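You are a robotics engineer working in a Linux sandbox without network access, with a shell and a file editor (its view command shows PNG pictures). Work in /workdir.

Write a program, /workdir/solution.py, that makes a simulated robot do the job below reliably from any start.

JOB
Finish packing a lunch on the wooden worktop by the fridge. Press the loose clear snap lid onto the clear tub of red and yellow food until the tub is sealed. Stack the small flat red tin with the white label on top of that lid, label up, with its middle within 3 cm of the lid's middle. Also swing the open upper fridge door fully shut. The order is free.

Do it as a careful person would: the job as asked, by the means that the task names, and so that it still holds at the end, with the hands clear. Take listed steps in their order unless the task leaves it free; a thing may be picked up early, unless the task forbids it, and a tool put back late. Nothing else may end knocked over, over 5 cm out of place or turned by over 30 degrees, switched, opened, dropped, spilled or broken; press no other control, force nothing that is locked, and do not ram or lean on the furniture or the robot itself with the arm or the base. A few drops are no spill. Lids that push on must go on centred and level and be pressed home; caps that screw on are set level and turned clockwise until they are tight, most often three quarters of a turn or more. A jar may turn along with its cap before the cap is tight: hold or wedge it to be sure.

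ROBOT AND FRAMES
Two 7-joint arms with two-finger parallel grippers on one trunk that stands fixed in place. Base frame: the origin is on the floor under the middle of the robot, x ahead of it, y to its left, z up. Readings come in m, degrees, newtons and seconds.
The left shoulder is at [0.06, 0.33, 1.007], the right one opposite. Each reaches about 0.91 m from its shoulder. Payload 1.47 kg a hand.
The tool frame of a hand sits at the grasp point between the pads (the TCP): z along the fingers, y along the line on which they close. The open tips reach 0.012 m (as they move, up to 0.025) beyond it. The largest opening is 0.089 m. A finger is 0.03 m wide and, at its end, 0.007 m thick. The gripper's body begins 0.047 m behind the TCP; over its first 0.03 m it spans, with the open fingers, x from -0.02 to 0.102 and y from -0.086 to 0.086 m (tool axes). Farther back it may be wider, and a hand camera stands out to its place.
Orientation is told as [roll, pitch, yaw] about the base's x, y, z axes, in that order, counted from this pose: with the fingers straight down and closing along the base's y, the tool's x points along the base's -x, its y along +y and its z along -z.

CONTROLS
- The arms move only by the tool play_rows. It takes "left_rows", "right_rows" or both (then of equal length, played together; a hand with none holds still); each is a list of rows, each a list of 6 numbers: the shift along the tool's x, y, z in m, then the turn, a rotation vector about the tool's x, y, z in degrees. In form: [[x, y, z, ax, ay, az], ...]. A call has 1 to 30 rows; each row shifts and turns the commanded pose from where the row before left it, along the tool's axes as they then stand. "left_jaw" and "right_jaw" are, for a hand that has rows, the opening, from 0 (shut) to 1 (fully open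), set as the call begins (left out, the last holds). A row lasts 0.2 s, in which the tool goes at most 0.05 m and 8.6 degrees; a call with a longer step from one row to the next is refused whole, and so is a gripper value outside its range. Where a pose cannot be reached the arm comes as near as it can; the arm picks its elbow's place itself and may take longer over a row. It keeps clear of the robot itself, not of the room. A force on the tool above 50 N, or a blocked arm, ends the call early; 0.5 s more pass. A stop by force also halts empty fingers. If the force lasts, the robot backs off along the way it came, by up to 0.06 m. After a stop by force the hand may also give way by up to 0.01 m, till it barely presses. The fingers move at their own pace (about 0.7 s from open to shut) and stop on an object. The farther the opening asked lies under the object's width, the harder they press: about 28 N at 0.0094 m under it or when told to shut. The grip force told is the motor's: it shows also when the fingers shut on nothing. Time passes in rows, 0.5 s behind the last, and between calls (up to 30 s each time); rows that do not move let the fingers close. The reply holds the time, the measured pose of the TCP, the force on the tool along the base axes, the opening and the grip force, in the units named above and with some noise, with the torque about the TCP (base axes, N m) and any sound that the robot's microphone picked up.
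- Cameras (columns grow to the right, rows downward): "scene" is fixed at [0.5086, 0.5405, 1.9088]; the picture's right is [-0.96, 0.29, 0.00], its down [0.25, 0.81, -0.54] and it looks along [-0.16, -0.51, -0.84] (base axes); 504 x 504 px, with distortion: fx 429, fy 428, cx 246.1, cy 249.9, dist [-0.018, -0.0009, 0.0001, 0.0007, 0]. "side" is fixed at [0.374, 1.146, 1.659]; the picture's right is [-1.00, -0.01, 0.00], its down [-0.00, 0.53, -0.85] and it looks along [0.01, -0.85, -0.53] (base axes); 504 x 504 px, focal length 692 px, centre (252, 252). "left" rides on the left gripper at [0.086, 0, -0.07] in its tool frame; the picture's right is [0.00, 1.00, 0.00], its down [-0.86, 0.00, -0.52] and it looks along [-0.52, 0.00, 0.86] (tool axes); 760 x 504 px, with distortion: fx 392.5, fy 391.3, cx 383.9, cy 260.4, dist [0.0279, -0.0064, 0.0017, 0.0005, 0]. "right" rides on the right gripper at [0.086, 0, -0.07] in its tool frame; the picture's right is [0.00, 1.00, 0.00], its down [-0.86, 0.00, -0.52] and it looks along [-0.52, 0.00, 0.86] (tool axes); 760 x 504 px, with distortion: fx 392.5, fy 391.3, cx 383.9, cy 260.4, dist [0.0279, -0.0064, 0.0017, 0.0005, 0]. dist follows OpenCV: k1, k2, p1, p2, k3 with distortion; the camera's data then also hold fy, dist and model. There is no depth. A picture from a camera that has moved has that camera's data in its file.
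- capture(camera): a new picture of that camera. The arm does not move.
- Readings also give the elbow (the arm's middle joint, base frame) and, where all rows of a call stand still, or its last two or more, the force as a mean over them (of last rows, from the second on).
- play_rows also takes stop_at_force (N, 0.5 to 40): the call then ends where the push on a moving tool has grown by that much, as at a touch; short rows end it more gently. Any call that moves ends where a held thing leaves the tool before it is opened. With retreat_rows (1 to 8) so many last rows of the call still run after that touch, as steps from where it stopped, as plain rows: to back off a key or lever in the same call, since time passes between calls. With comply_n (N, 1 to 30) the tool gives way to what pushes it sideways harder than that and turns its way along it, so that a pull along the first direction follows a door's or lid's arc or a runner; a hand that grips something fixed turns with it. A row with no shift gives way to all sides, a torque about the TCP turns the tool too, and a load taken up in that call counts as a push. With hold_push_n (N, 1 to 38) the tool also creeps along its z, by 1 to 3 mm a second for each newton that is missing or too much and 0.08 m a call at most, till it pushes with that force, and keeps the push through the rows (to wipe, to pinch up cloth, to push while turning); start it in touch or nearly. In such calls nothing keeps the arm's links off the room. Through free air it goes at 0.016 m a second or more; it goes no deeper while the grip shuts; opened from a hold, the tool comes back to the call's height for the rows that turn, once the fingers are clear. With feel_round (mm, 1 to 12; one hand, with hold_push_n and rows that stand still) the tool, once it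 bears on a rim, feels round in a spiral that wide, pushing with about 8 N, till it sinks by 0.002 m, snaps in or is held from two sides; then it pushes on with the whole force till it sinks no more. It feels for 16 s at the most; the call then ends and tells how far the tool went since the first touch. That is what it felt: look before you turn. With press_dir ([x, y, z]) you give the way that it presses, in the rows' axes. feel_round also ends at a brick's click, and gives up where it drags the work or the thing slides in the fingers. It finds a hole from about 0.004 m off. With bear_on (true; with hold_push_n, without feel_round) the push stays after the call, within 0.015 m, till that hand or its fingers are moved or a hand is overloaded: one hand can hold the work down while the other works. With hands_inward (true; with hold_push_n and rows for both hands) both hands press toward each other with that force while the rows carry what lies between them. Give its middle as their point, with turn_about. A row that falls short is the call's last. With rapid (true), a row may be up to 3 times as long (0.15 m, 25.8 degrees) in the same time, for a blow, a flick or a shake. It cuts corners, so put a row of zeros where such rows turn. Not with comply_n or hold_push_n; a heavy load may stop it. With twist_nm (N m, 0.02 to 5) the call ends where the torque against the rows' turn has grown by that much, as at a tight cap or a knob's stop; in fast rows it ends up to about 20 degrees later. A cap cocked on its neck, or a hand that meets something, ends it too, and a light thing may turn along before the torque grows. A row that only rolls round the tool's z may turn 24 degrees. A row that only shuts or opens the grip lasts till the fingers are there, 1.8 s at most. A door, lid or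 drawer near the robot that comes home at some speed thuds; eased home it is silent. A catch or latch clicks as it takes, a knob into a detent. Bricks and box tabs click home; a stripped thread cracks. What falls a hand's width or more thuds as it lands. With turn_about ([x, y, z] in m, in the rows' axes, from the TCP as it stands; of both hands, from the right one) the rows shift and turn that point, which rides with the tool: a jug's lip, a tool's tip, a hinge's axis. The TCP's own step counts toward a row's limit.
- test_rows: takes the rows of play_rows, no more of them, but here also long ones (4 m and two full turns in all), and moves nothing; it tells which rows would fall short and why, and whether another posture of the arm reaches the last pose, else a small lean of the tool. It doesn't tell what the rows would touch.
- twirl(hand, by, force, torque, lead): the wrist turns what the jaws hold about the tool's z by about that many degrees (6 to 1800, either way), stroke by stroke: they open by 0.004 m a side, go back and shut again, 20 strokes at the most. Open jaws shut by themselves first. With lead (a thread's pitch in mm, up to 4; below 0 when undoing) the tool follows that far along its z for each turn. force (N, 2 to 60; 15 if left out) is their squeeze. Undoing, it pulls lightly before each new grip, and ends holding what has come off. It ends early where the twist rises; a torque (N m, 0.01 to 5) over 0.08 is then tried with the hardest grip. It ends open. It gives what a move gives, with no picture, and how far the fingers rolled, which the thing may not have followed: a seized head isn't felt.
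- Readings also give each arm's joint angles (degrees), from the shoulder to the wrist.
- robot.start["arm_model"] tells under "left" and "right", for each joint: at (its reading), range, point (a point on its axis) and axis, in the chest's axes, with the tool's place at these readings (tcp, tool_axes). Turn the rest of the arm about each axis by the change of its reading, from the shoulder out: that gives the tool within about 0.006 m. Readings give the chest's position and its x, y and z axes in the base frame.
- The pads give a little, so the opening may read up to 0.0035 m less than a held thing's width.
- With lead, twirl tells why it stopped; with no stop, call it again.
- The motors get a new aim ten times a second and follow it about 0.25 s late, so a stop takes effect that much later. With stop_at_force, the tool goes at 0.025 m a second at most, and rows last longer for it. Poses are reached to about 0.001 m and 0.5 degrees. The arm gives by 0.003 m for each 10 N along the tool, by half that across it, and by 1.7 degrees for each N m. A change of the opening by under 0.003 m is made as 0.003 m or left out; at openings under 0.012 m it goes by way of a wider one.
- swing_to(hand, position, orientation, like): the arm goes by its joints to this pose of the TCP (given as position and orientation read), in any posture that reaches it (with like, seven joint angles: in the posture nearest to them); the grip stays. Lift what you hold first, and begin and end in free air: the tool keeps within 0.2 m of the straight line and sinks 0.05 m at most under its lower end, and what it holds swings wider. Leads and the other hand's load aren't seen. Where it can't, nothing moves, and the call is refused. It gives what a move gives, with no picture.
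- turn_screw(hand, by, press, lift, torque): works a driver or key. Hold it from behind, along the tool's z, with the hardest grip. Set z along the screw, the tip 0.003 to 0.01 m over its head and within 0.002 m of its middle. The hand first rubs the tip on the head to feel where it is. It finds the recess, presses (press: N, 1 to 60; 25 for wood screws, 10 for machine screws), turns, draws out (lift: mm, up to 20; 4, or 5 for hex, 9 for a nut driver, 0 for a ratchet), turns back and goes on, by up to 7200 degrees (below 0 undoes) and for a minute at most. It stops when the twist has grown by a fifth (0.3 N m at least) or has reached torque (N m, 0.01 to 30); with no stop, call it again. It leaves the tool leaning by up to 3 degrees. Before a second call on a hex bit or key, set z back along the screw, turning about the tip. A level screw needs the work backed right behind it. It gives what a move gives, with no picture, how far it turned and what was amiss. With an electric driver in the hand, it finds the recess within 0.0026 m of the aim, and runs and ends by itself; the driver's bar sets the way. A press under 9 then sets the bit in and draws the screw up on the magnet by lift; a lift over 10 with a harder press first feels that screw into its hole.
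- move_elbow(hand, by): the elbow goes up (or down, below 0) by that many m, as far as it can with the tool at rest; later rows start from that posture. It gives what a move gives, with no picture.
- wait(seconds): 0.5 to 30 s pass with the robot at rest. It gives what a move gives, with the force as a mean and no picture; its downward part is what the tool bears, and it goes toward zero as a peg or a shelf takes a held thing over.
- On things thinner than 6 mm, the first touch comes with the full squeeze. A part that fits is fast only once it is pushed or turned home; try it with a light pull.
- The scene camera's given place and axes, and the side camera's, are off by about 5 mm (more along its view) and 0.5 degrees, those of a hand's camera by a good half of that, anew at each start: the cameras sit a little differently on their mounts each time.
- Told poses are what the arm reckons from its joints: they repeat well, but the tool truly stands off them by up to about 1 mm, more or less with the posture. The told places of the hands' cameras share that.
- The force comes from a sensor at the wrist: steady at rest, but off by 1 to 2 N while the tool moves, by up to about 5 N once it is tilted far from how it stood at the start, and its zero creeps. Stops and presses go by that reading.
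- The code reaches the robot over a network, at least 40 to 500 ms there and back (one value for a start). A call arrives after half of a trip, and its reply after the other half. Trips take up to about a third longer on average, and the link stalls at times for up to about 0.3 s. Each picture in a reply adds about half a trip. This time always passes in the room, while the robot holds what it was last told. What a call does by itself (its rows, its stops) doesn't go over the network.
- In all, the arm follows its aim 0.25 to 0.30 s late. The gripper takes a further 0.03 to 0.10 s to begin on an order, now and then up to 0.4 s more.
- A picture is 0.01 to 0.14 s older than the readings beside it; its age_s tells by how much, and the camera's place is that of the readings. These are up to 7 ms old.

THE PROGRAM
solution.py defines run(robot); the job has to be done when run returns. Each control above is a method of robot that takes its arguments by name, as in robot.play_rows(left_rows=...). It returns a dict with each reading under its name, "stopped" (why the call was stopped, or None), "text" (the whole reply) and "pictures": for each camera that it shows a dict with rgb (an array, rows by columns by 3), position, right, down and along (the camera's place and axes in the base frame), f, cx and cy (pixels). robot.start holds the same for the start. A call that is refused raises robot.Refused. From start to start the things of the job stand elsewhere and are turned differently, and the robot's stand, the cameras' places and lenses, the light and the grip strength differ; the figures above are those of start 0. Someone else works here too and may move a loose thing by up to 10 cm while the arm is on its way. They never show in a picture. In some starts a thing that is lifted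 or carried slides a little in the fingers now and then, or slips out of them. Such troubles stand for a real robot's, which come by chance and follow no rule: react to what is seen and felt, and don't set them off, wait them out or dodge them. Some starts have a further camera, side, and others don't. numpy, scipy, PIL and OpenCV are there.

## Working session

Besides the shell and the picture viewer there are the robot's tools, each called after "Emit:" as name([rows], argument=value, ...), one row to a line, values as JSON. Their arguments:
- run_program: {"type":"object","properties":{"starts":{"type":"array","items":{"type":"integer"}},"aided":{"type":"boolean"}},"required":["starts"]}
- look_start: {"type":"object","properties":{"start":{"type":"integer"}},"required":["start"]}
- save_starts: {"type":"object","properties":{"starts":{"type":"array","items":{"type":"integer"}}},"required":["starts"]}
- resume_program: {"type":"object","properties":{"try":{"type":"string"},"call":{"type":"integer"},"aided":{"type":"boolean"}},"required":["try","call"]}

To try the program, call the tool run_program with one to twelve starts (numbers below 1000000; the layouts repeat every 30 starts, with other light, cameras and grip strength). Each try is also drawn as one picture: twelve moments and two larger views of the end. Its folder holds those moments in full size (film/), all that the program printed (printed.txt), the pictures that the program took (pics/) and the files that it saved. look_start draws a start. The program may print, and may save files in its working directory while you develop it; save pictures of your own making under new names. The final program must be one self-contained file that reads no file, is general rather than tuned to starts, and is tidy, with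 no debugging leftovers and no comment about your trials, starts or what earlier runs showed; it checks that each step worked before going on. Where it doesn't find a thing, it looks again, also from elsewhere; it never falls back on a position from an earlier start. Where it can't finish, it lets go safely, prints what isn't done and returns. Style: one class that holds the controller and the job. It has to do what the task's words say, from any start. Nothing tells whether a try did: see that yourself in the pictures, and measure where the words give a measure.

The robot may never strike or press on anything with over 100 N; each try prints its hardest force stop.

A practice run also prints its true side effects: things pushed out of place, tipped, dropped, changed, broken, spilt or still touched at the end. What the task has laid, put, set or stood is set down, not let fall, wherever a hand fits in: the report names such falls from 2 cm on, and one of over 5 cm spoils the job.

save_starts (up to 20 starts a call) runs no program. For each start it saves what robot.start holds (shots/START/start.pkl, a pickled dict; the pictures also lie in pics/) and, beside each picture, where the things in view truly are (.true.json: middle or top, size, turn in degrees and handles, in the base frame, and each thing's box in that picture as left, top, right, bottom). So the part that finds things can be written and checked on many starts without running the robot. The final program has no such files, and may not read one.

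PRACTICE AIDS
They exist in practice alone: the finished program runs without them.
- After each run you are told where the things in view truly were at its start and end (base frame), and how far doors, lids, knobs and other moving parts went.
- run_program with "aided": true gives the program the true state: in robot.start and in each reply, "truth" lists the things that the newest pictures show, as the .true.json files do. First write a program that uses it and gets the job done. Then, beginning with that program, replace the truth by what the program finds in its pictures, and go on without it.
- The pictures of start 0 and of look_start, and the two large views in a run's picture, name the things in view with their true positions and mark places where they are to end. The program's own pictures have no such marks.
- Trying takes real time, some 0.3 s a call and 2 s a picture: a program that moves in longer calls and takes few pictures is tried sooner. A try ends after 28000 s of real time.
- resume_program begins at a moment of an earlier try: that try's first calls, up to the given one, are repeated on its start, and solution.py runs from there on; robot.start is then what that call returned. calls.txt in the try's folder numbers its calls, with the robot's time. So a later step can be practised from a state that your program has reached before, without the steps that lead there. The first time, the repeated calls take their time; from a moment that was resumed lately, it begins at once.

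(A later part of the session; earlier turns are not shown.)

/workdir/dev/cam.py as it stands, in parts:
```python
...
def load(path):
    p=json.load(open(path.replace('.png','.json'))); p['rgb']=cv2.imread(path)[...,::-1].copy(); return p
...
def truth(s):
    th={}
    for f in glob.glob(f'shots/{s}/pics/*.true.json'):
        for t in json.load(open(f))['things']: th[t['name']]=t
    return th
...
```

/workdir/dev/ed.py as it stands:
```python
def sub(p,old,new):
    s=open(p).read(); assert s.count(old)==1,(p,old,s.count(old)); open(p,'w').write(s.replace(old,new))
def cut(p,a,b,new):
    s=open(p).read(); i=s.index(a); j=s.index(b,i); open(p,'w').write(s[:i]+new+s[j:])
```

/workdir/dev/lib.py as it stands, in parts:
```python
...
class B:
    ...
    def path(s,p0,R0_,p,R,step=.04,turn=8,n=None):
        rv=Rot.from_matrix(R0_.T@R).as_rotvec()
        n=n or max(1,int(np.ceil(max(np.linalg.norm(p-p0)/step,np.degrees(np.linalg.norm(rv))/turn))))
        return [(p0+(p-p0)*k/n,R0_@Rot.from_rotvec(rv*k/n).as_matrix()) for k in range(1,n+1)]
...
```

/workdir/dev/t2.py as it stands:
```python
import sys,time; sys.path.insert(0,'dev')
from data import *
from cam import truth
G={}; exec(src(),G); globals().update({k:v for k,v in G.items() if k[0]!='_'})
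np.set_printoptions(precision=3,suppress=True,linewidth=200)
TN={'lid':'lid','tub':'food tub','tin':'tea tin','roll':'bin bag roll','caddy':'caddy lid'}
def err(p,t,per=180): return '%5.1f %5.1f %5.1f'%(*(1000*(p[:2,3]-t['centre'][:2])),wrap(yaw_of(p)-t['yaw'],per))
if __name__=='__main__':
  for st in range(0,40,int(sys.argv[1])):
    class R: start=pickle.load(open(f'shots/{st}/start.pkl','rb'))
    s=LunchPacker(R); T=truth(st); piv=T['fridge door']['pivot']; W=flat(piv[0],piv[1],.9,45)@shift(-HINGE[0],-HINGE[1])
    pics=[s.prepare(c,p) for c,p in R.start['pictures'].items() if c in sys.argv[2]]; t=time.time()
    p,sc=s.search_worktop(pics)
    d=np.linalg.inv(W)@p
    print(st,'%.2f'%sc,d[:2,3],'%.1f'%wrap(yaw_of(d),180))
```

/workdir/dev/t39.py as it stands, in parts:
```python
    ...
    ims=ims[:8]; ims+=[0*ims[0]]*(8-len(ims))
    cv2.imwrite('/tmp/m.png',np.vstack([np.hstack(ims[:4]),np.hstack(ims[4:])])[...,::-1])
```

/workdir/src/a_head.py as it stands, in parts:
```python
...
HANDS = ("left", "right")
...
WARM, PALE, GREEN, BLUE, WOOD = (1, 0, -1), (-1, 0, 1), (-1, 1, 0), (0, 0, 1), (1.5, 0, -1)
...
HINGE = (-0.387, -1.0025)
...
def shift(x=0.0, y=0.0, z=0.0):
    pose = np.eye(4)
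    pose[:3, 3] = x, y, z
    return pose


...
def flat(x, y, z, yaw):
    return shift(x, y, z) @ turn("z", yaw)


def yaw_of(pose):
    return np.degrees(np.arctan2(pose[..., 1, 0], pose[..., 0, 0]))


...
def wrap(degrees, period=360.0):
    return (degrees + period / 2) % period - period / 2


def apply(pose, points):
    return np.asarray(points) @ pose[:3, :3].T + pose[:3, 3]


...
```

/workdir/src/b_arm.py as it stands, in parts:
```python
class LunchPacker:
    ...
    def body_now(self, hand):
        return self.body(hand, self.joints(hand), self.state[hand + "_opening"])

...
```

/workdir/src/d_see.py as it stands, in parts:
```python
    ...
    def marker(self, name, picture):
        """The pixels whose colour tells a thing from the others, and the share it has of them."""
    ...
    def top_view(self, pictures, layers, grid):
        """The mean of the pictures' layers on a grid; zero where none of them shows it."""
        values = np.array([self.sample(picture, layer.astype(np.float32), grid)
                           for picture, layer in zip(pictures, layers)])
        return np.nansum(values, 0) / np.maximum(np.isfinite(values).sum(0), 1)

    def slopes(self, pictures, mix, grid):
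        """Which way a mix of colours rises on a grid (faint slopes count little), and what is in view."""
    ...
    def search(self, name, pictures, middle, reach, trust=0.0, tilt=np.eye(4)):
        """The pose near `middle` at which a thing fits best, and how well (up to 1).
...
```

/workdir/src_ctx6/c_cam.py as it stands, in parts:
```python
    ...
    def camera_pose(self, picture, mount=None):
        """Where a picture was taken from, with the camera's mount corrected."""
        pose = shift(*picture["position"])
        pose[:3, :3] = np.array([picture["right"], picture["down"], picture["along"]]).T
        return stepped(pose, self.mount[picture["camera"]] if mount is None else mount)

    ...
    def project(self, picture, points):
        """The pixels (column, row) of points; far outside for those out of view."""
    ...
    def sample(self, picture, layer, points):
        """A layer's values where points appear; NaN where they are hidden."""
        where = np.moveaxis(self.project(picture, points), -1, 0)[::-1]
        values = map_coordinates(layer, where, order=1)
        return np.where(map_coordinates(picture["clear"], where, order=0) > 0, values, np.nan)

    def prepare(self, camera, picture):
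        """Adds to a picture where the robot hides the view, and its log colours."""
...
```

```bash
cd /workdir && ls shots | wc -l && cat dev/cam.py | head -40 && cat > dev/t44.py <<'E'
from t2 import *
import glob,os
def starts():
    out={}
    for f in glob.glob('runs/*/data.pkl'):
        pass
    for d in glob.glob('shots/*'):
        out[int(d.split('/')[1])]=d
    return dict(sorted(out.items()))
if __name__=='__main__':
  for st,d in starts().items():
    class R: start=pickle.load(open(d+'/start.pkl','rb'))
    s=LunchPacker(R); T=truth(st); piv=T['fridge door']['pivot']; W=flat(piv[0],piv[1],.9,45)@shift(-HINGE[0],-HINGE[1])
    pics=[s.prepare(c,R.start['pictures'][c]) for c in ('scene','left')]
    p,sc=s.search('worktop',pics,[0.5,0.1,0.9],0.4)
    d=np.linalg.inv(W)@p; P=R.start['pictures']['scene']
    print(st,'W',W[:2,3],'sc %.2f'%sc,d[:2,3],'%.1f'%wrap(yaw_of(d),180),'cam',np.array(P['position']),np.array(P['along']),'%.0f'%P['f'],'L',np.array(R.start['left_position']),'R',np.array(R.start['right_position']),flush=True)
E
python dev/t44.py
```

```text
80
import numpy as np, cv2, pickle, json, glob
class Cam:
    def __init__(s,p):
        s.rgb=p.get('rgb'); s.o=np.array(p['position'],float)
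        s.R=np.array([p['right'],p['down'],p['along']],float)
        s.fx=p['f']; s.fy=p.get('fy',p['f']); s.cx=p['cx']; s.cy=p['cy']; s.d=np.array(p.get('dist',[0]*5),float)
    def proj(s,P):
        q=(np.asarray(P,float)-s.o)@s.R.T
        x=q[...,0]/q[...,2]; y=q[...,1]/q[...,2]; r=x*x+y*y
        k1,k2,p1,p2,k3=s.d; g=1+k1*r+k2*r*r+k3*r**3
        u=s.fx*(x*g+2*p1*x*y+p2*(r+2*x*x))+s.cx; v=s.fy*(y*g+p1*(r+2*y*y)+2*p2*x*y)+s.cy
        bad=(q[...,2]<=0.01)|(r>3)
        return np.stack([np.where(bad,-1e4,u),np.where(bad,-1e4,v)],-1)
    def ray(s,uv):
        uv=np.asarray(uv,float); K=np.array([[s.fx,0,s.cx],[0,s.fy,s.cy],[0,0,1]])
        n=cv2.undistortPoints(uv.reshape(-1,1,2),K,s.d).reshape(-1,2)
        return (np.c_[n,np.ones(len(n))]@s.R).reshape(uv.shape[:-1]+(3,))
    def hit(s,uv,z):
        d=s.ray(uv); return s.o+d*((z-s.o[2])/d[...,2])[...,None]
def load(path):
    p=json.load(open(path.replace('.png','.json'))); p['rgb']=cv2.imread(path)[...,::-1].copy(); return p
U=np.array([1,1,0])/2**.5; V=np.array([-1,1,0])/2**.5
def ortho(c,u0,u1,v0,v1,z,res):
    us=np.arange(u1,u0,-res); vs=np.arange(v1,v0,-res)
    P=us[:,None,None]*U+vs[None,:,None]*V+np.array([0,0,z])
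    m=c.proj(P).astype(np.float32)
    return cv2.remap(c.rgb,m[...,0],m[...,1],cv2.INTER_CUBIC)[...,::-1].copy()
def truth(s):
    th={}
    for f in glob.glob(f'shots/{s}/pics/*.true.json'):
        for t in json.load(open(f))['things']: th[t['name']]=t
    return th
def tri(obs):
    A=np.zeros((3,3)); b=np.zeros(3); rs=[]
    for f,px in obs:
        c=Cam(load(f)); d=c.ray(np.array(px,float)); d/=np.linalg.norm(d); M=np.eye(3)-np.outer(d,d); A+=M; b+=M@c.o; rs.append((M,c.o))
    p=np.linalg.solve(A,b); return p,[float(np.linalg.norm(M@(p-o)).round(4)) for M,o in rs]
0 W [0.517 0.3  ] sc 0.47 [-0.004  0.011] 0.5 cam [0.509 0.54  1.909] [-0.158 -0.512 -0.844] 429 L [0.39  0.029 1.188] R [ 0.282 -0.664  1.23 ]
1 W [0.552 0.264] sc 0.56 [-0.008  0.006] 0.5 cam [0.629 0.918 1.961] [-0.136 -0.695 -0.706] 616 L [0.32  0.025 1.205] R [ 0.269 -0.671  1.159]
2 W [0.517 0.3  ] sc 0.44 [-0.     0.007] 0.5 cam [0.488 0.492 1.95 ] [-0.115 -0.477 -0.872] 419 L [0.459 0.059 1.22 ] R [ 0.286 -0.661  1.183]
3 W [0.481 0.335] sc 0.49 [ 0.    -0.001] -0.8 cam [0.636 0.741 2.2  ] [-0.221 -0.489 -0.844] 646 L [0.363 0.146 1.152] R [ 0.366 -0.14   1.192]
4 W [0.481 0.335] sc 0.21 [-0.012  0.003] 1.8 cam [-0.03   0.584  1.829] [ 0.299 -0.518 -0.802] 518 L [0.373 0.118 1.145] R [ 0.333 -0.205  1.178]
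5 W [0.481 0.335] sc 0.48 [-0.016 -0.001] 0.5 cam [0.61  0.817 2.139] [-0.175 -0.558 -0.811] 626 L [0.378 0.104 1.131] R [ 0.353 -0.17   1.198]
6 W [0.517 0.3  ] sc 0.37 [-0.    -0.002] 0.5 cam [0.717 0.875 2.022] [-0.262 -0.617 -0.742] 668 L [0.387 0.062 1.177] R [ 0.328 -0.213  1.153]
7 W [0.517 0.3  ] sc 0.51 [-0.004  0.002] -0.8 cam [0.503 0.658 1.783] [-0.126 -0.611 -0.781] 458 L [0.387 0.06  1.215] R [ 0.353 -0.299  1.138]
8 W [0.552 0.264] sc 0.50 [-0.004 -0.007] -0.8 cam [0.386 0.538 1.881] [ 0.041 -0.533 -0.845] 429 L [0.386 0.063 1.206] R [ 0.271 -0.67   1.162]
9 W [0.517 0.3  ] sc 0.48 [-0.004 -0.006] -0.8 cam [0.684 0.838 2.071] [-0.229 -0.593 -0.772] 654 L [0.487 0.092 1.141] R [ 0.333 -0.206  1.187]
10 W [0.517 0.3  ] sc 0.40 [0.004 0.002] -0.8 cam [0.674 0.961 1.929] [-0.209 -0.693 -0.69 ] 666 L [0.384 0.075 1.188] R [ 0.333 -0.206  1.168]
11 W [0.517 0.229] sc 0.46 [-0.005 -0.007] 0.5 cam [0.482 0.599 1.772] [-0.046 -0.568 -0.821] 557 L [ 0.32  -0.014  1.201] R [ 0.444 -0.431  1.167]
12 W [0.552 0.264] sc 0.37 [ 0.009 -0.003] -2.0 cam [0.656 0.943 1.922] [-0.16  -0.708 -0.688] 653 L [0.387 0.058 1.209] R [ 0.286 -0.66   1.203]
13 W [0.517 0.3  ] sc 0.38 [-0.013  0.002] 0.5 cam [0.506 0.709 1.717] [-0.048 -0.671 -0.74 ] 453 L [0.387 0.061 1.227] R [ 0.333 -0.205  1.133]
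14 W [0.517 0.229] sc 0.53 [-0.005  0.002] 0.5 cam [0.484 0.49  1.89 ] [-0.055 -0.532 -0.845] 425 L [ 0.32  -0.003  1.184] R [ 0.345 -0.36   1.16 ]
15 W [0.481 0.335] sc 0.48 [ 0.    -0.001] 0.5 cam [0.517 0.715 1.749] [-0.16  -0.649 -0.744] 446 L [0.361 0.153 1.134] R [ 0.256 -0.549  1.174]
16 W [0.517 0.3  ] sc 0.40 [-0.   -0.01] -0.8 cam [0.661 0.715 1.66 ] [-0.276 -0.678 -0.681] 514 L [0.373 0.118 1.168] R [ 0.34  -0.197  1.227]
17 W [0.517 0.3  ] sc 0.59 [-0.    -0.002] 0.5 cam [0.525 0.47  1.96 ] [-0.119 -0.468 -0.876] 418 L [0.377 0.106 1.22 ] R [ 0.295 -0.654  1.129]
18 W [0.517 0.3  ] sc 0.48 [-0.004 -0.006] 0.5 cam [0.554 0.763 2.173] [-0.137 -0.554 -0.821] 567 L [0.386 0.066 1.186] R [ 0.279 -0.665  1.175]
19 W [0.517 0.3  ] sc 0.44 [-0.013  0.002] 0.5 cam [0.587 0.68  1.737] [-0.248 -0.623 -0.742] 494 L [0.386 0.067 1.174] R [ 0.345 -0.185  1.199]
20 W [0.517 0.3  ] sc 0.22 [0.004 0.011] -2.0 cam [-0.204  0.624  2.14 ] [ 0.368 -0.445 -0.816] 668 L [0.458 0.069 1.167] R [ 0.402 -0.35   1.159]
21 W [0.517 0.3  ] sc 0.26 [-0.009 -0.002] 0.5 cam [0.005 0.359 1.973] [ 0.307 -0.371 -0.876] 522 L [0.316 0.056 1.233] R [ 0.292 -0.656  1.136]
22 W [0.517 0.3  ] sc 0.49 [0.004 0.002] -0.8 cam [0.569 0.929 1.998] [-0.138 -0.675 -0.724] 598 L [0.385 0.072 1.153] R [ 0.34  -0.194  1.172]
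23 W [0.517 0.229] sc 0.42 [0.016 0.014] -0.8 cam [0.548 0.764 2.104] [-0.126 -0.602 -0.788] 586 L [0.462 0.025 1.131] R [ 0.24  -0.688  1.13 ]
24 W [0.517 0.3  ] sc 0.45 [-0.009 -0.002] 0.5 cam [0.663 0.758 2.156] [-0.222 -0.53  -0.818] 646 L [0.38  0.094 1.184] R [ 0.335 -0.203  1.213]
25 W [0.517 0.3  ] sc 0.52 [-0.    -0.002] 0.5 cam [0.62  0.484 1.932] [-0.261 -0.469 -0.844] 452 L [0.387 0.06  1.23 ] R [ 0.293 -0.656  1.165]
26 W [0.517 0.3  ] sc 0.39 [-0.     0.007] 0.5 cam [0.573 0.739 1.651] [-0.225 -0.695 -0.683] 495 L [0.319 0.03  1.165] R [ 0.287 -0.661  1.139]
27 W [0.517 0.229] sc 0.55 [0.003 0.002] 0.5 cam [0.449 0.443 1.934] [-0.025 -0.477 -0.879] 434 L [0.319 0.028 1.22 ] R [ 0.368 -0.28   1.143]
28 W [0.517 0.3  ] sc 0.48 [-0.004  0.002] 0.5 cam [0.535 0.574 1.869] [-0.115 -0.554 -0.825] 425 L [0.383 0.083 1.169] R [ 0.332 -0.207  1.235]
29 W [0.517 0.3  ] sc 0.41 [ 0.008 -0.002] 0.5 cam [0.169 0.406 2.   ] [ 0.149 -0.393 -0.907] 448 L [0.319 0.03  1.145] R [ 0.281 -0.664  1.163]
30 W [0.517 0.3  ] sc 0.46 [-0.    -0.002] 0.5 cam [0.492 0.57  1.883] [-0.132 -0.539 -0.832] 428 L [0.391 0.028 1.187] R [ 0.281 -0.664  1.229]
31 W [0.552 0.264] sc 0.61 [-0.004  0.002] -0.8 cam [0.562 0.505 1.904] [-0.118 -0.521 -0.846] 427 L [0.387 0.058 1.217] R [ 0.269 -0.672  1.17 ]
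32 W [0.517 0.3  ] sc 0.46 [-0.004 -0.006] 0.5 cam [0.676 0.841 2.071] [-0.236 -0.59  -0.772] 657 L [0.381 0.093 1.227] R [ 0.332 -0.208  1.154]
33 W [0.481 0.335] sc 0.61 [0.005 0.003] 0.5 cam [0.332 0.762 2.216] [ 0.04  -0.527 -0.849] 550 L [0.375 0.11  1.21 ] R [ 0.335 -0.205  1.184]
34 W [0.481 0.335] sc 0.53 [ 0.    -0.001] 0.5 cam [0.407 0.478 1.998] [-0.005 -0.432 -0.902] 410 L [0.373 0.118 1.191] R [ 0.341 -0.193  1.214]
35 W [0.481 0.335] sc 0.32 [-0.004  0.003] 0.5 cam [0.661 0.711 1.702] [-0.308 -0.651 -0.693] 489 L [0.371 0.126 1.221] R [ 0.331 -0.209  1.147]
36 W [0.517 0.3  ] sc 0.42 [-0.    -0.002] 0.5 cam [0.454 0.762 1.641] [-0.07  -0.725 -0.685] 470 L [0.317 0.046 1.144] R [ 0.289 -0.659  1.167]
37 W [0.517 0.3  ] sc 0.47 [-0.004 -0.006] 0.5 cam [0.518 0.655 1.787] [-0.146 -0.618 -0.772] 441 L [0.385 0.071 1.196] R [ 0.229 -0.57   1.239]
38 W [0.552 0.264] sc 0.48 [-0.004  0.002] 0.5 cam [0.61  0.615 1.778] [-0.199 -0.604 -0.772] 477 L [0.39  0.041 1.195] R [ 0.271 -0.671  1.225]
39 W [0.517 0.3  ] sc 0.47 [-0.004 -0.015] 0.5 cam [0.589 0.546 1.886] [-0.216 -0.524 -0.824] 444 L [0.318 0.036 1.156] R [ 0.284 -0.662  1.161]
200 W [0.517 0.3  ] sc 0.47 [-0.004 -0.006] 0.5 cam [0.395 0.836 2.118] [ 0.037 -0.597 -0.802] 574 L [0.313 0.07  1.237] R [ 0.284 -0.662  1.179]
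201 W [0.517 0.3  ] sc 0.41 [-0.    -0.002] 0.5 cam [0.45  1.057 1.832] [-0.013 -0.77  -0.637] 652 L [0.319 0.032 1.232] R [ 0.341 -0.193  1.166]
202 W [0.517 0.3  ] sc 0.45 [-0.004  0.002] -0.8 cam [0.662 0.527 1.881] [-0.282 -0.471 -0.836] 503 L [0.381 0.091 1.14 ] R [ 0.339 -0.197  1.185]
203 W [0.517 0.229] sc 0.55 [-0.001 -0.003] 0.5 cam [0.419 0.963 1.869] [-0.015 -0.75  -0.661] 641 L [0.319 0.031 1.165] R [ 0.377 -0.409  1.16 ]
204 W [0.517 0.3  ] sc 0.54 [-0.004 -0.006] -0.8 cam [0.054 0.548 1.842] [ 0.268 -0.525 -0.808] 470 L [0.382 0.086 1.215] R [ 0.298 -0.653  1.198]
205 W [0.517 0.3  ] sc 0.35 [0.004 0.002] -0.8 cam [0.193 1.025 1.864] [ 0.117 -0.744 -0.658] 651 L [0.384 0.075 1.175] R [ 0.322 -0.223  1.132]
206 W [0.517 0.3  ] sc 0.46 [-0.004 -0.006] 0.5 cam [0.441 0.924 2.022] [-0.054 -0.666 -0.744] 591 L [0.383 0.08  1.179] R [ 0.286 -0.661  1.16 ]
207 W [0.517 0.229] sc 0.48 [-0.001 -0.003] 0.5 cam [0.63  0.642 1.674] [-0.253 -0.673 -0.695] 503 L [0.459 0.059 1.231] R [ 0.242 -0.686  1.203]
208 W [0.517 0.3  ] sc 0.52 [ 0.004 -0.006] 0.5 cam [0.515 0.698 1.73 ] [-0.086 -0.659 -0.747] 457 L [0.383 0.079 1.167] R [ 0.298 -0.652  1.223]
209 W [0.517 0.3  ] sc 0.53 [-0.004  0.002] 0.5 cam [0.408 0.584 1.876] [-0.007 -0.546 -0.838] 424 L [0.319 0.026 1.148] R [ 0.344 -0.31   1.161]
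210 W [0.517 0.3  ] sc 0.38 [-0.004  0.011] 0.5 cam [0.576 1.05  1.819] [-0.17  -0.765 -0.621] 663 L [0.459 0.059 1.219] R [ 0.282 -0.663  1.218]
211 W [0.552 0.264] sc 0.43 [0.    0.006] 0.5 cam [0.681 0.413 1.951] [-0.28  -0.441 -0.853] 467 L [0.381 0.088 1.172] R [ 0.328 -0.215  1.21 ]
212 W [0.517 0.3  ] sc 0.47 [-0.004  0.011] 0.5 cam [0.485 0.562 1.89 ] [-0.103 -0.518 -0.849] 448 L [0.319 0.028 1.22 ] R [ 0.338 -0.197  1.152]
213 W [0.481 0.335] sc 0.38 [ 0.111 -0.12 ] -89.8 cam [0.663 0.708 1.707] [-0.334 -0.616 -0.713] 522 L [0.379 0.1   1.164] R [ 0.363 -0.146  1.155]
214 W [0.481 0.335] sc 0.32 [0.005 0.003] -0.8 cam [0.095 0.749 1.678] [ 0.238 -0.665 -0.708] 493 L [0.381 0.092 1.177] R [ 0.338 -0.198  1.219]
215 W [0.481 0.335] sc 0.43 [ 0.    -0.001] -0.8 cam [0.673 0.975 1.947] [-0.232 -0.69  -0.685] 626 L [0.313 0.065 1.239] R [ 0.343 -0.189  1.189]
216 W [0.517 0.3  ] sc 0.61 [-0.    -0.002] -0.8 cam [0.106 0.673 2.221] [ 0.164 -0.508 -0.846] 553 L [0.461 0.046 1.23 ] R [ 0.288 -0.659  1.181]
217 W [0.517 0.3  ] sc 0.39 [-0.004 -0.006] 0.5 cam [0.641 0.607 1.807] [-0.292 -0.569 -0.768] 468 L [0.375 0.112 1.141] R [ 0.29  -0.657  1.179]
218 W [0.552 0.264] sc 0.41 [ 0.005 -0.007] -0.8 cam [0.885 0.85  1.951] [-0.368 -0.636 -0.679] 668 L [0.461 0.043 1.133] R [ 0.271 -0.67   1.133]
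219 W [0.517 0.3  ] sc 0.44 [-0.004 -0.006] -0.8 cam [0.043 0.681 2.208] [ 0.191 -0.499 -0.846] 604 L [0.459 0.059 1.225] R [ 0.285 -0.661  1.163]
220 W [0.517 0.3  ] sc 0.46 [-0.004  0.002] 0.5 cam [0.567 0.747 1.643] [-0.155 -0.716 -0.68 ] 483 L [0.372 0.12  1.185] R [ 0.302 -0.648  1.2  ]
221 W [0.517 0.229] sc 0.56 [-0.005 -0.007] -0.8 cam [0.31  0.621 1.742] [ 0.098 -0.644 -0.758] 445 L [0.32  0.021 1.164] R [ 0.274 -0.28   1.236]
222 W [0.552 0.264] sc 0.48 [-0.004  0.002] 0.5 cam [0.551 0.719 1.645] [-0.097 -0.722 -0.686] 473 L [0.459 0.061 1.216] R [ 0.286 -0.661  1.166]
223 W [0.517 0.3  ] sc 0.57 [-0.   -0.01] -0.8 cam [0.464 0.48  1.963] [ 0.007 -0.454 -0.891] 413 L [0.381 0.092 1.175] R [ 0.407 -0.291  1.192]
224 W [0.517 0.229] sc 0.49 [-0.001 -0.003] 0.5 cam [0.621 0.339 1.983] [-0.258 -0.411 -0.874] 461 L [0.318 0.039 1.174] R [ 0.254 -0.68   1.162]
225 W [0.481 0.335] sc 0.43 [-0.004  0.003] 0.5 cam [0.612 0.766 1.639] [-0.269 -0.694 -0.668] 514 L [0.382 0.087 1.168] R [ 0.335 -0.203  1.199]
226 W [0.517 0.3  ] sc 0.39 [0.004 0.002] 0.5 cam [0.667 0.684 1.7  ] [-0.286 -0.643 -0.71 ] 513 L [0.373 0.121 1.229] R [ 0.348 -0.18   1.235]
227 W [0.517 0.3  ] sc 0.46 [ 0.008 -0.002] -0.8 cam [0.387 0.886 2.062] [ 0.028 -0.636 -0.771] 582 L [0.379 0.101 1.207] R [ 0.333 -0.206  1.193]
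228 W [0.517 0.3  ] sc 0.43 [-0.     0.007] 0.5 cam [0.139 0.736 1.633] [ 0.311 -0.639 -0.704] 564 L [0.384 0.079 1.206] R [ 0.279 -0.665  1.226]
229 W [0.517 0.3  ] sc 0.50 [-0.004  0.002] 0.5 cam [0.491 0.581 1.871] [-0.155 -0.525 -0.837] 461 L [0.383 0.081 1.145] R [ 0.341 -0.192  1.138]
230 W [0.517 0.3  ] sc 0.54 [-0.009 -0.002] 0.5 cam [0.424 0.444 1.992] [ 0.03  -0.426 -0.904] 414 L [0.389 0.048 1.202] R [ 0.283 -0.662  1.222]
231 W [0.517 0.3  ] sc 0.50 [-0.    -0.002] -0.8 cam [0.614 0.699 1.696] [-0.208 -0.667 -0.716] 487 L [0.379 0.099 1.224] R [ 0.292 -0.656  1.159]
232 W [0.517 0.3  ] sc 0.49 [-0.    -0.002] -0.8 cam [0.307 0.873 2.074] [ 0.065 -0.625 -0.778] 582 L [0.315 0.059 1.23 ] R [ 0.346 -0.182  1.171]
233 W [0.517 0.229] sc 0.52 [-0.009 -0.003] 0.5 cam [0.612 0.542 1.811] [-0.264 -0.59  -0.763] 436 L [ 0.32  -0.006  1.18 ] R [ 0.192 -0.593  1.238]
234 W [0.517 0.3  ] sc 0.40 [-0.013  0.002] 0.5 cam [0.72  0.638 1.737] [-0.354 -0.586 -0.729] 541 L [0.457 0.068 1.142] R [ 0.338 -0.197  1.157]
235 W [0.517 0.3  ] sc 0.44 [-0.004  0.002] -0.8 cam [0.084 0.58  1.823] [ 0.232 -0.554 -0.8  ] 460 L [0.457 0.068 1.141] R [ 0.293 -0.656  1.2  ]
236 W [0.517 0.3  ] sc 0.44 [-0.004  0.002] 0.5 cam [0.639 0.468 1.94 ] [-0.29  -0.448 -0.846] 462 L [0.459 0.062 1.19 ] R [ 0.287 -0.66   1.15 ]
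237 W [0.517 0.229] sc 0.48 [-0.009  0.006] 1.8 cam [0.443 0.593 1.784] [-0.02  -0.62  -0.784] 440 L [0.392 0.006 1.163] R [ 0.243 -0.686  1.176]
238 W [0.517 0.3  ] sc 0.57 [ 0.008 -0.002] -0.8 cam [0.408 0.539 1.914] [ 0.04  -0.495 -0.868] 431 L [0.377 0.107 1.194] R [ 0.344 -0.188  1.167]
239 W [0.517 0.3  ] sc 0.35 [0.008 0.007] -0.8 cam [0.431 0.841 2.114] [-0.021 -0.597 -0.802] 593 L [0.38  0.095 1.217] R [ 0.337 -0.201  1.131]
```

```bash
cd /workdir && cat > dev/t45.py <<'E'
from t2 import *
rows=[]
for st in map(int,sys.argv[1:]):
    S=pickle.load(open(f'shots/{st}/start.pkl','rb'))
    rows.append(np.hstack([cv2.resize(S['pictures'][c]['rgb'][...,::-1],None,fx=.55,fy=.55,interpolation=cv2.INTER_AREA) for c in ('scene','left','right')]))
    cv2.putText(rows[-1],str(st),(5,20),0,.7,(0,255,0),2)
cv2.imwrite('/tmp/m.png',np.vstack(rows))
E
python dev/t45.py 213 4 20 21 214
```

```text
(no output)
```

View /tmp/m.png

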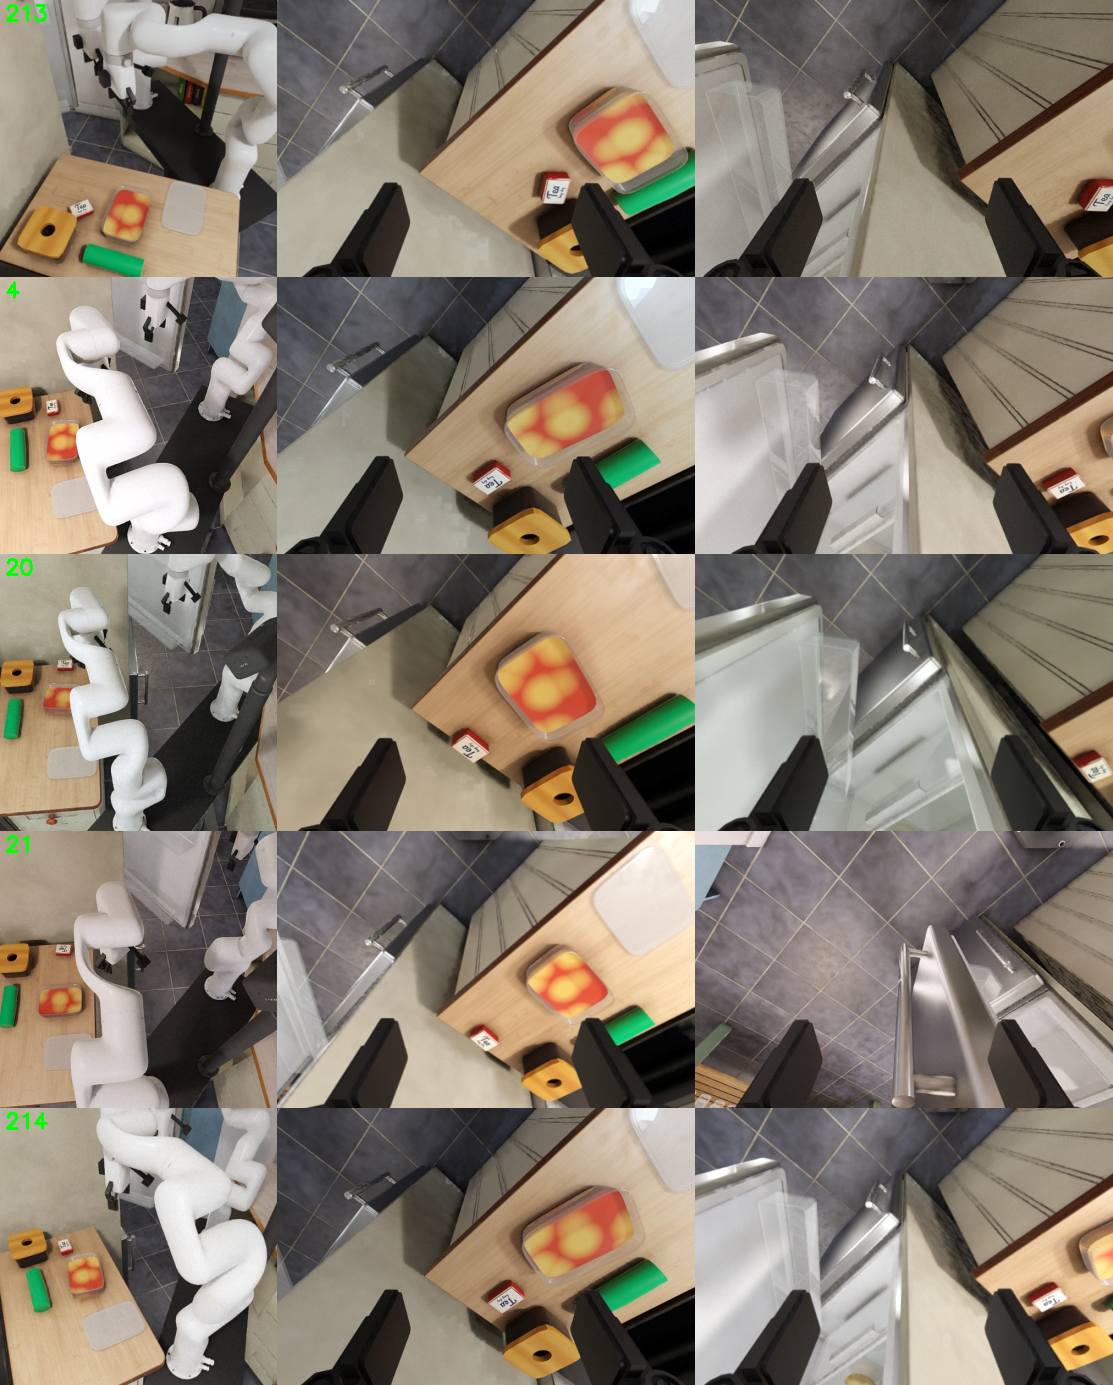

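```bash
cd /workdir && cat > dev/t46.py <<'E'
from t2 import *
rows=[]
for st in map(int,sys.argv[1:]):
    class R: start=pickle.load(open(f'shots/{st}/start.pkl','rb'))
    s=LunchPacker(R); T=truth(st); piv=T['fridge door']['pivot']; W=flat(piv[0],piv[1],.9,45)@shift(-HINGE[0],-HINGE[1])
    pics=[s.prepare(c,R.start['pictures'][c]) for c in ('scene','left','right')]
    grid=s.grid('worktop',0.4,0.006); pts=grid+[0.5,0.1,0.9]
    im=[np.dstack([np.nan_to_num(s.sample(p,p['rgb'][...,k].astype(np.float32),pts)) for k in (2,1,0)]).astype(np.uint8) for p in pics]
    sl=s.slopes(pics[:2],WOOD,pts); v=np.dstack([sl[...,0]*127+127,sl[...,1]*127+127,sl[...,2]*127]).clip(0,255).astype(np.uint8)
    m=s.top_view(pics[:2],[s.marker('worktop',p)[0] for p in pics[:2]],pts); m=np.dstack([m*255]*3).astype(np.uint8)
    c=apply(W,[[a*.2063,b*.3232,0] for a,b in((1,1),(1,-1),(-1,-1),(-1,1))]); px=((c[:,:2]-pts[0,0,:2])/0.006).astype(np.int32)
    for i in im+[m]: cv2.polylines(i,[px],True,(0,0,255),1)
    rows.append(np.hstack(im+[v,m]))
    print(st,s.search('worktop',pics[:2],W[:3,3],0.02)[1],s.search('worktop',pics,W[:3,3],0.02)[1])
cv2.imwrite('/tmp/m.png',np.vstack(rows))
E
python dev/t46.py 213 4 20 21
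```

```text
213 0.37967175245285034 0.3595133423805237
4 0.21391874921740783 0.18982906639575958
20 0.21933606266975403 0.21515634655952454
21 0.2593652009963989 0.2593652009963989
```

View /tmp/m.png

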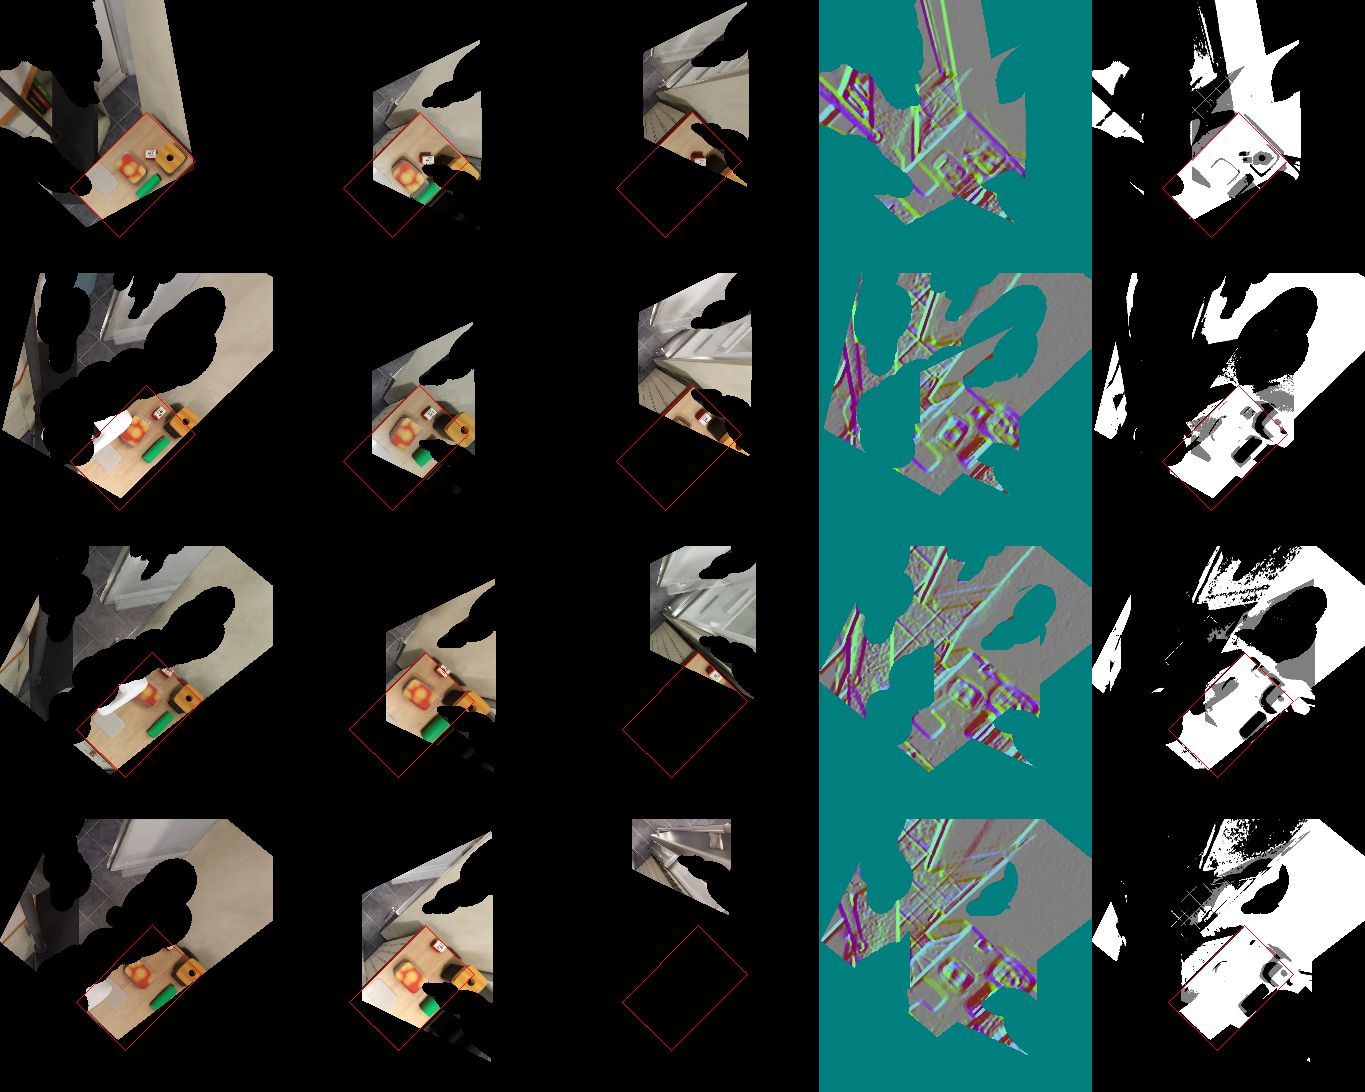

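```bash
cd /workdir && cat > dev/t47.py <<'E'
from t2 import *
rows=[]
for st in map(int,sys.argv[1:]):
    class R: start=pickle.load(open(f'shots/{st}/start.pkl','rb'))
    s=LunchPacker(R); p=s.prepare('scene',R.start['pictures']['scene']); im=p['rgb'][...,::-1].copy()
    cs,_=cv2.findContours(1-p['clear'],cv2.RETR_LIST,cv2.CHAIN_APPROX_NONE); cv2.drawContours(im,cs,-1,(0,0,255),1)
    for c,r in s.project(p,s.arms['left']['point']): cv2.circle(im,(int(c),int(r)),3,(255,0,0),-1)
    c,r=s.project(p,np.array([R.start['left_elbow']]))[0]; cv2.circle(im,(int(c),int(r)),3,(0,160,0),-1)
    rows.append(im); print(R.start['left_joint angles'])
cv2.imwrite('/tmp/m.png',np.hstack(rows))
E
python dev/t47.py 4 20 214
```

```text
[55.8, -18.2, -17.1, 105.0, -5.4, 92.6, -140.7]
[24.0, 3.2, 9.7, 80.1, -0.5, 96.6, -146.4]
[37.0, -11.4, -0.3, 94.3, -0.1, 97.1, -143.3]
```

View /tmp/m.png

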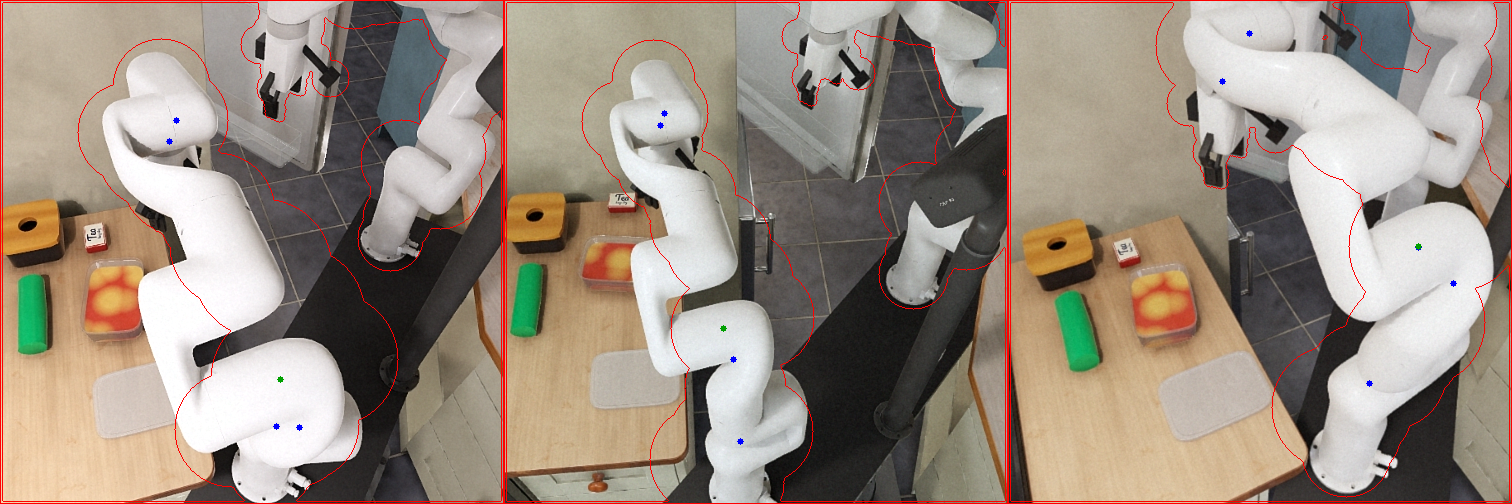

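```bash
cd /workdir && cat > dev/t48.py <<'E'
from t2 import *
class R: start=pickle.load(open(f'shots/4/start.pkl','rb'))
s=LunchPacker(R)
for h in HANDS:
    a=s.arms[h]; print(h,a['at']); print(np.c_[a['point'],a['axis']]); print(a['axis'][3]@a['axis'][5], a['axis'][3]@a['axis'][1])
print(R.start['left_elbow'])
E
python dev/t48.py; grep -n "axis\[3\]" -r src src_ctx6 | head
```

```text
left [  55.79  -18.19  -17.06  105.05   -5.36   92.57 -140.66]
[[ 0.06   0.33   1.007  0.     0.    -1.   ]
 [ 0.06   0.33   1.007  0.827  0.562  0.   ]
 [ 0.009  0.406  1.286  0.175 -0.258 -0.95 ]
 [ 0.048  0.375  1.301  0.634  0.768 -0.092]
 [ 0.315  0.166  1.393 -0.773  0.633 -0.041]
 [ 0.315  0.166  1.393  0.634  0.774  0.002]
 [ 0.374  0.118  1.295  0.001 -0.004  1.   ]]
0.9956218548858693 0.9560080593883599
right [  70.09  -35.66  -26.75  108.59  -15.64  103.5  -136.  ]
[[ 0.06  -0.33   1.007  0.     0.     1.   ]
 [ 0.06  -0.33   1.007 -0.94   0.341  0.   ]
 [ 0.002 -0.491  1.245 -0.199 -0.548  0.812]
 [ 0.037 -0.463  1.273 -0.715  0.648  0.262]
 [ 0.278 -0.259  1.425  0.699  0.676  0.234]
 [ 0.278 -0.259  1.425 -0.695  0.719  0.   ]
 [ 0.333 -0.206  1.328  0.001  0.001 -1.   ]]
0.9629623705907138 0.8929860534767471
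[0.048, 0.3751, 1.3011]
src/b_arm.py:36:            (4, point[3] - 0.06 * axis[3], point[4] - 0.25 * fore - 0.02 * axis[3], 0.058, 3),
src_ctx6/b_arm.py:36:            (4, point[3] - 0.06 * axis[3], point[4] - 0.25 * fore - 0.02 * axis[3], 0.058, 3),
```

```bash
cd /workdir && cp -r src src_ctx7 && python - <<'E'
import sys; sys.path.insert(0,'dev')
from ed import *
sub('src/b_arm.py','''            (4, point[3] - 0.06 * axis[3], point[4] - 0.25 * fore - 0.02 * axis[3], 0.058, 3),
''','''            (4, point[3] + 0.07 * axis[3], point[4] - 0.25 * fore + 0.06 * axis[3], 0.052, 3),
''')
E
cat > dev/t47.py <<'E'
from t2 import *
rows=[]
for a in sys.argv[1:]:
    st,cam=a.split(':')
    class R: start=pickle.load(open(f'shots/{st}/start.pkl','rb'))
    s=LunchPacker(R); p=s.prepare(cam,R.start['pictures'][cam]) if cam=='scene' else None
    if p is None: s.mount['side']=np.zeros(6); p=s.prepare(cam,R.start['pictures'][cam])
    im=p['rgb'][...,::-1].copy()
    for h in HANDS:
        b=s.body_now(h); d=apply(np.linalg.inv(s.camera_pose(p)),b[:,:3])[:,2]
        for (c,r),dd,rad,l in zip(s.project(p,b[:,:3]),d,b[:,3],s.arms[h]['link']):
            if l<7 and dd>.05: cv2.circle(im,(int(c),int(r)),int(p['f']*rad/dd),[(0,0,0),(255,0,0),(0,160,0),(200,0,200),(0,0,255),(200,200,0),(0,140,255)][l],1)
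    rows.append(im)
cv2.imwrite('/tmp/m.png',np.vstack([np.hstack(rows[i:i+3]) for i in range(0,len(rows),3)]))
E
python dev/t47.py 4:scene 20:scene 214:scene 216:scene 204:scene 29:scene
```

```text
(no output)
```

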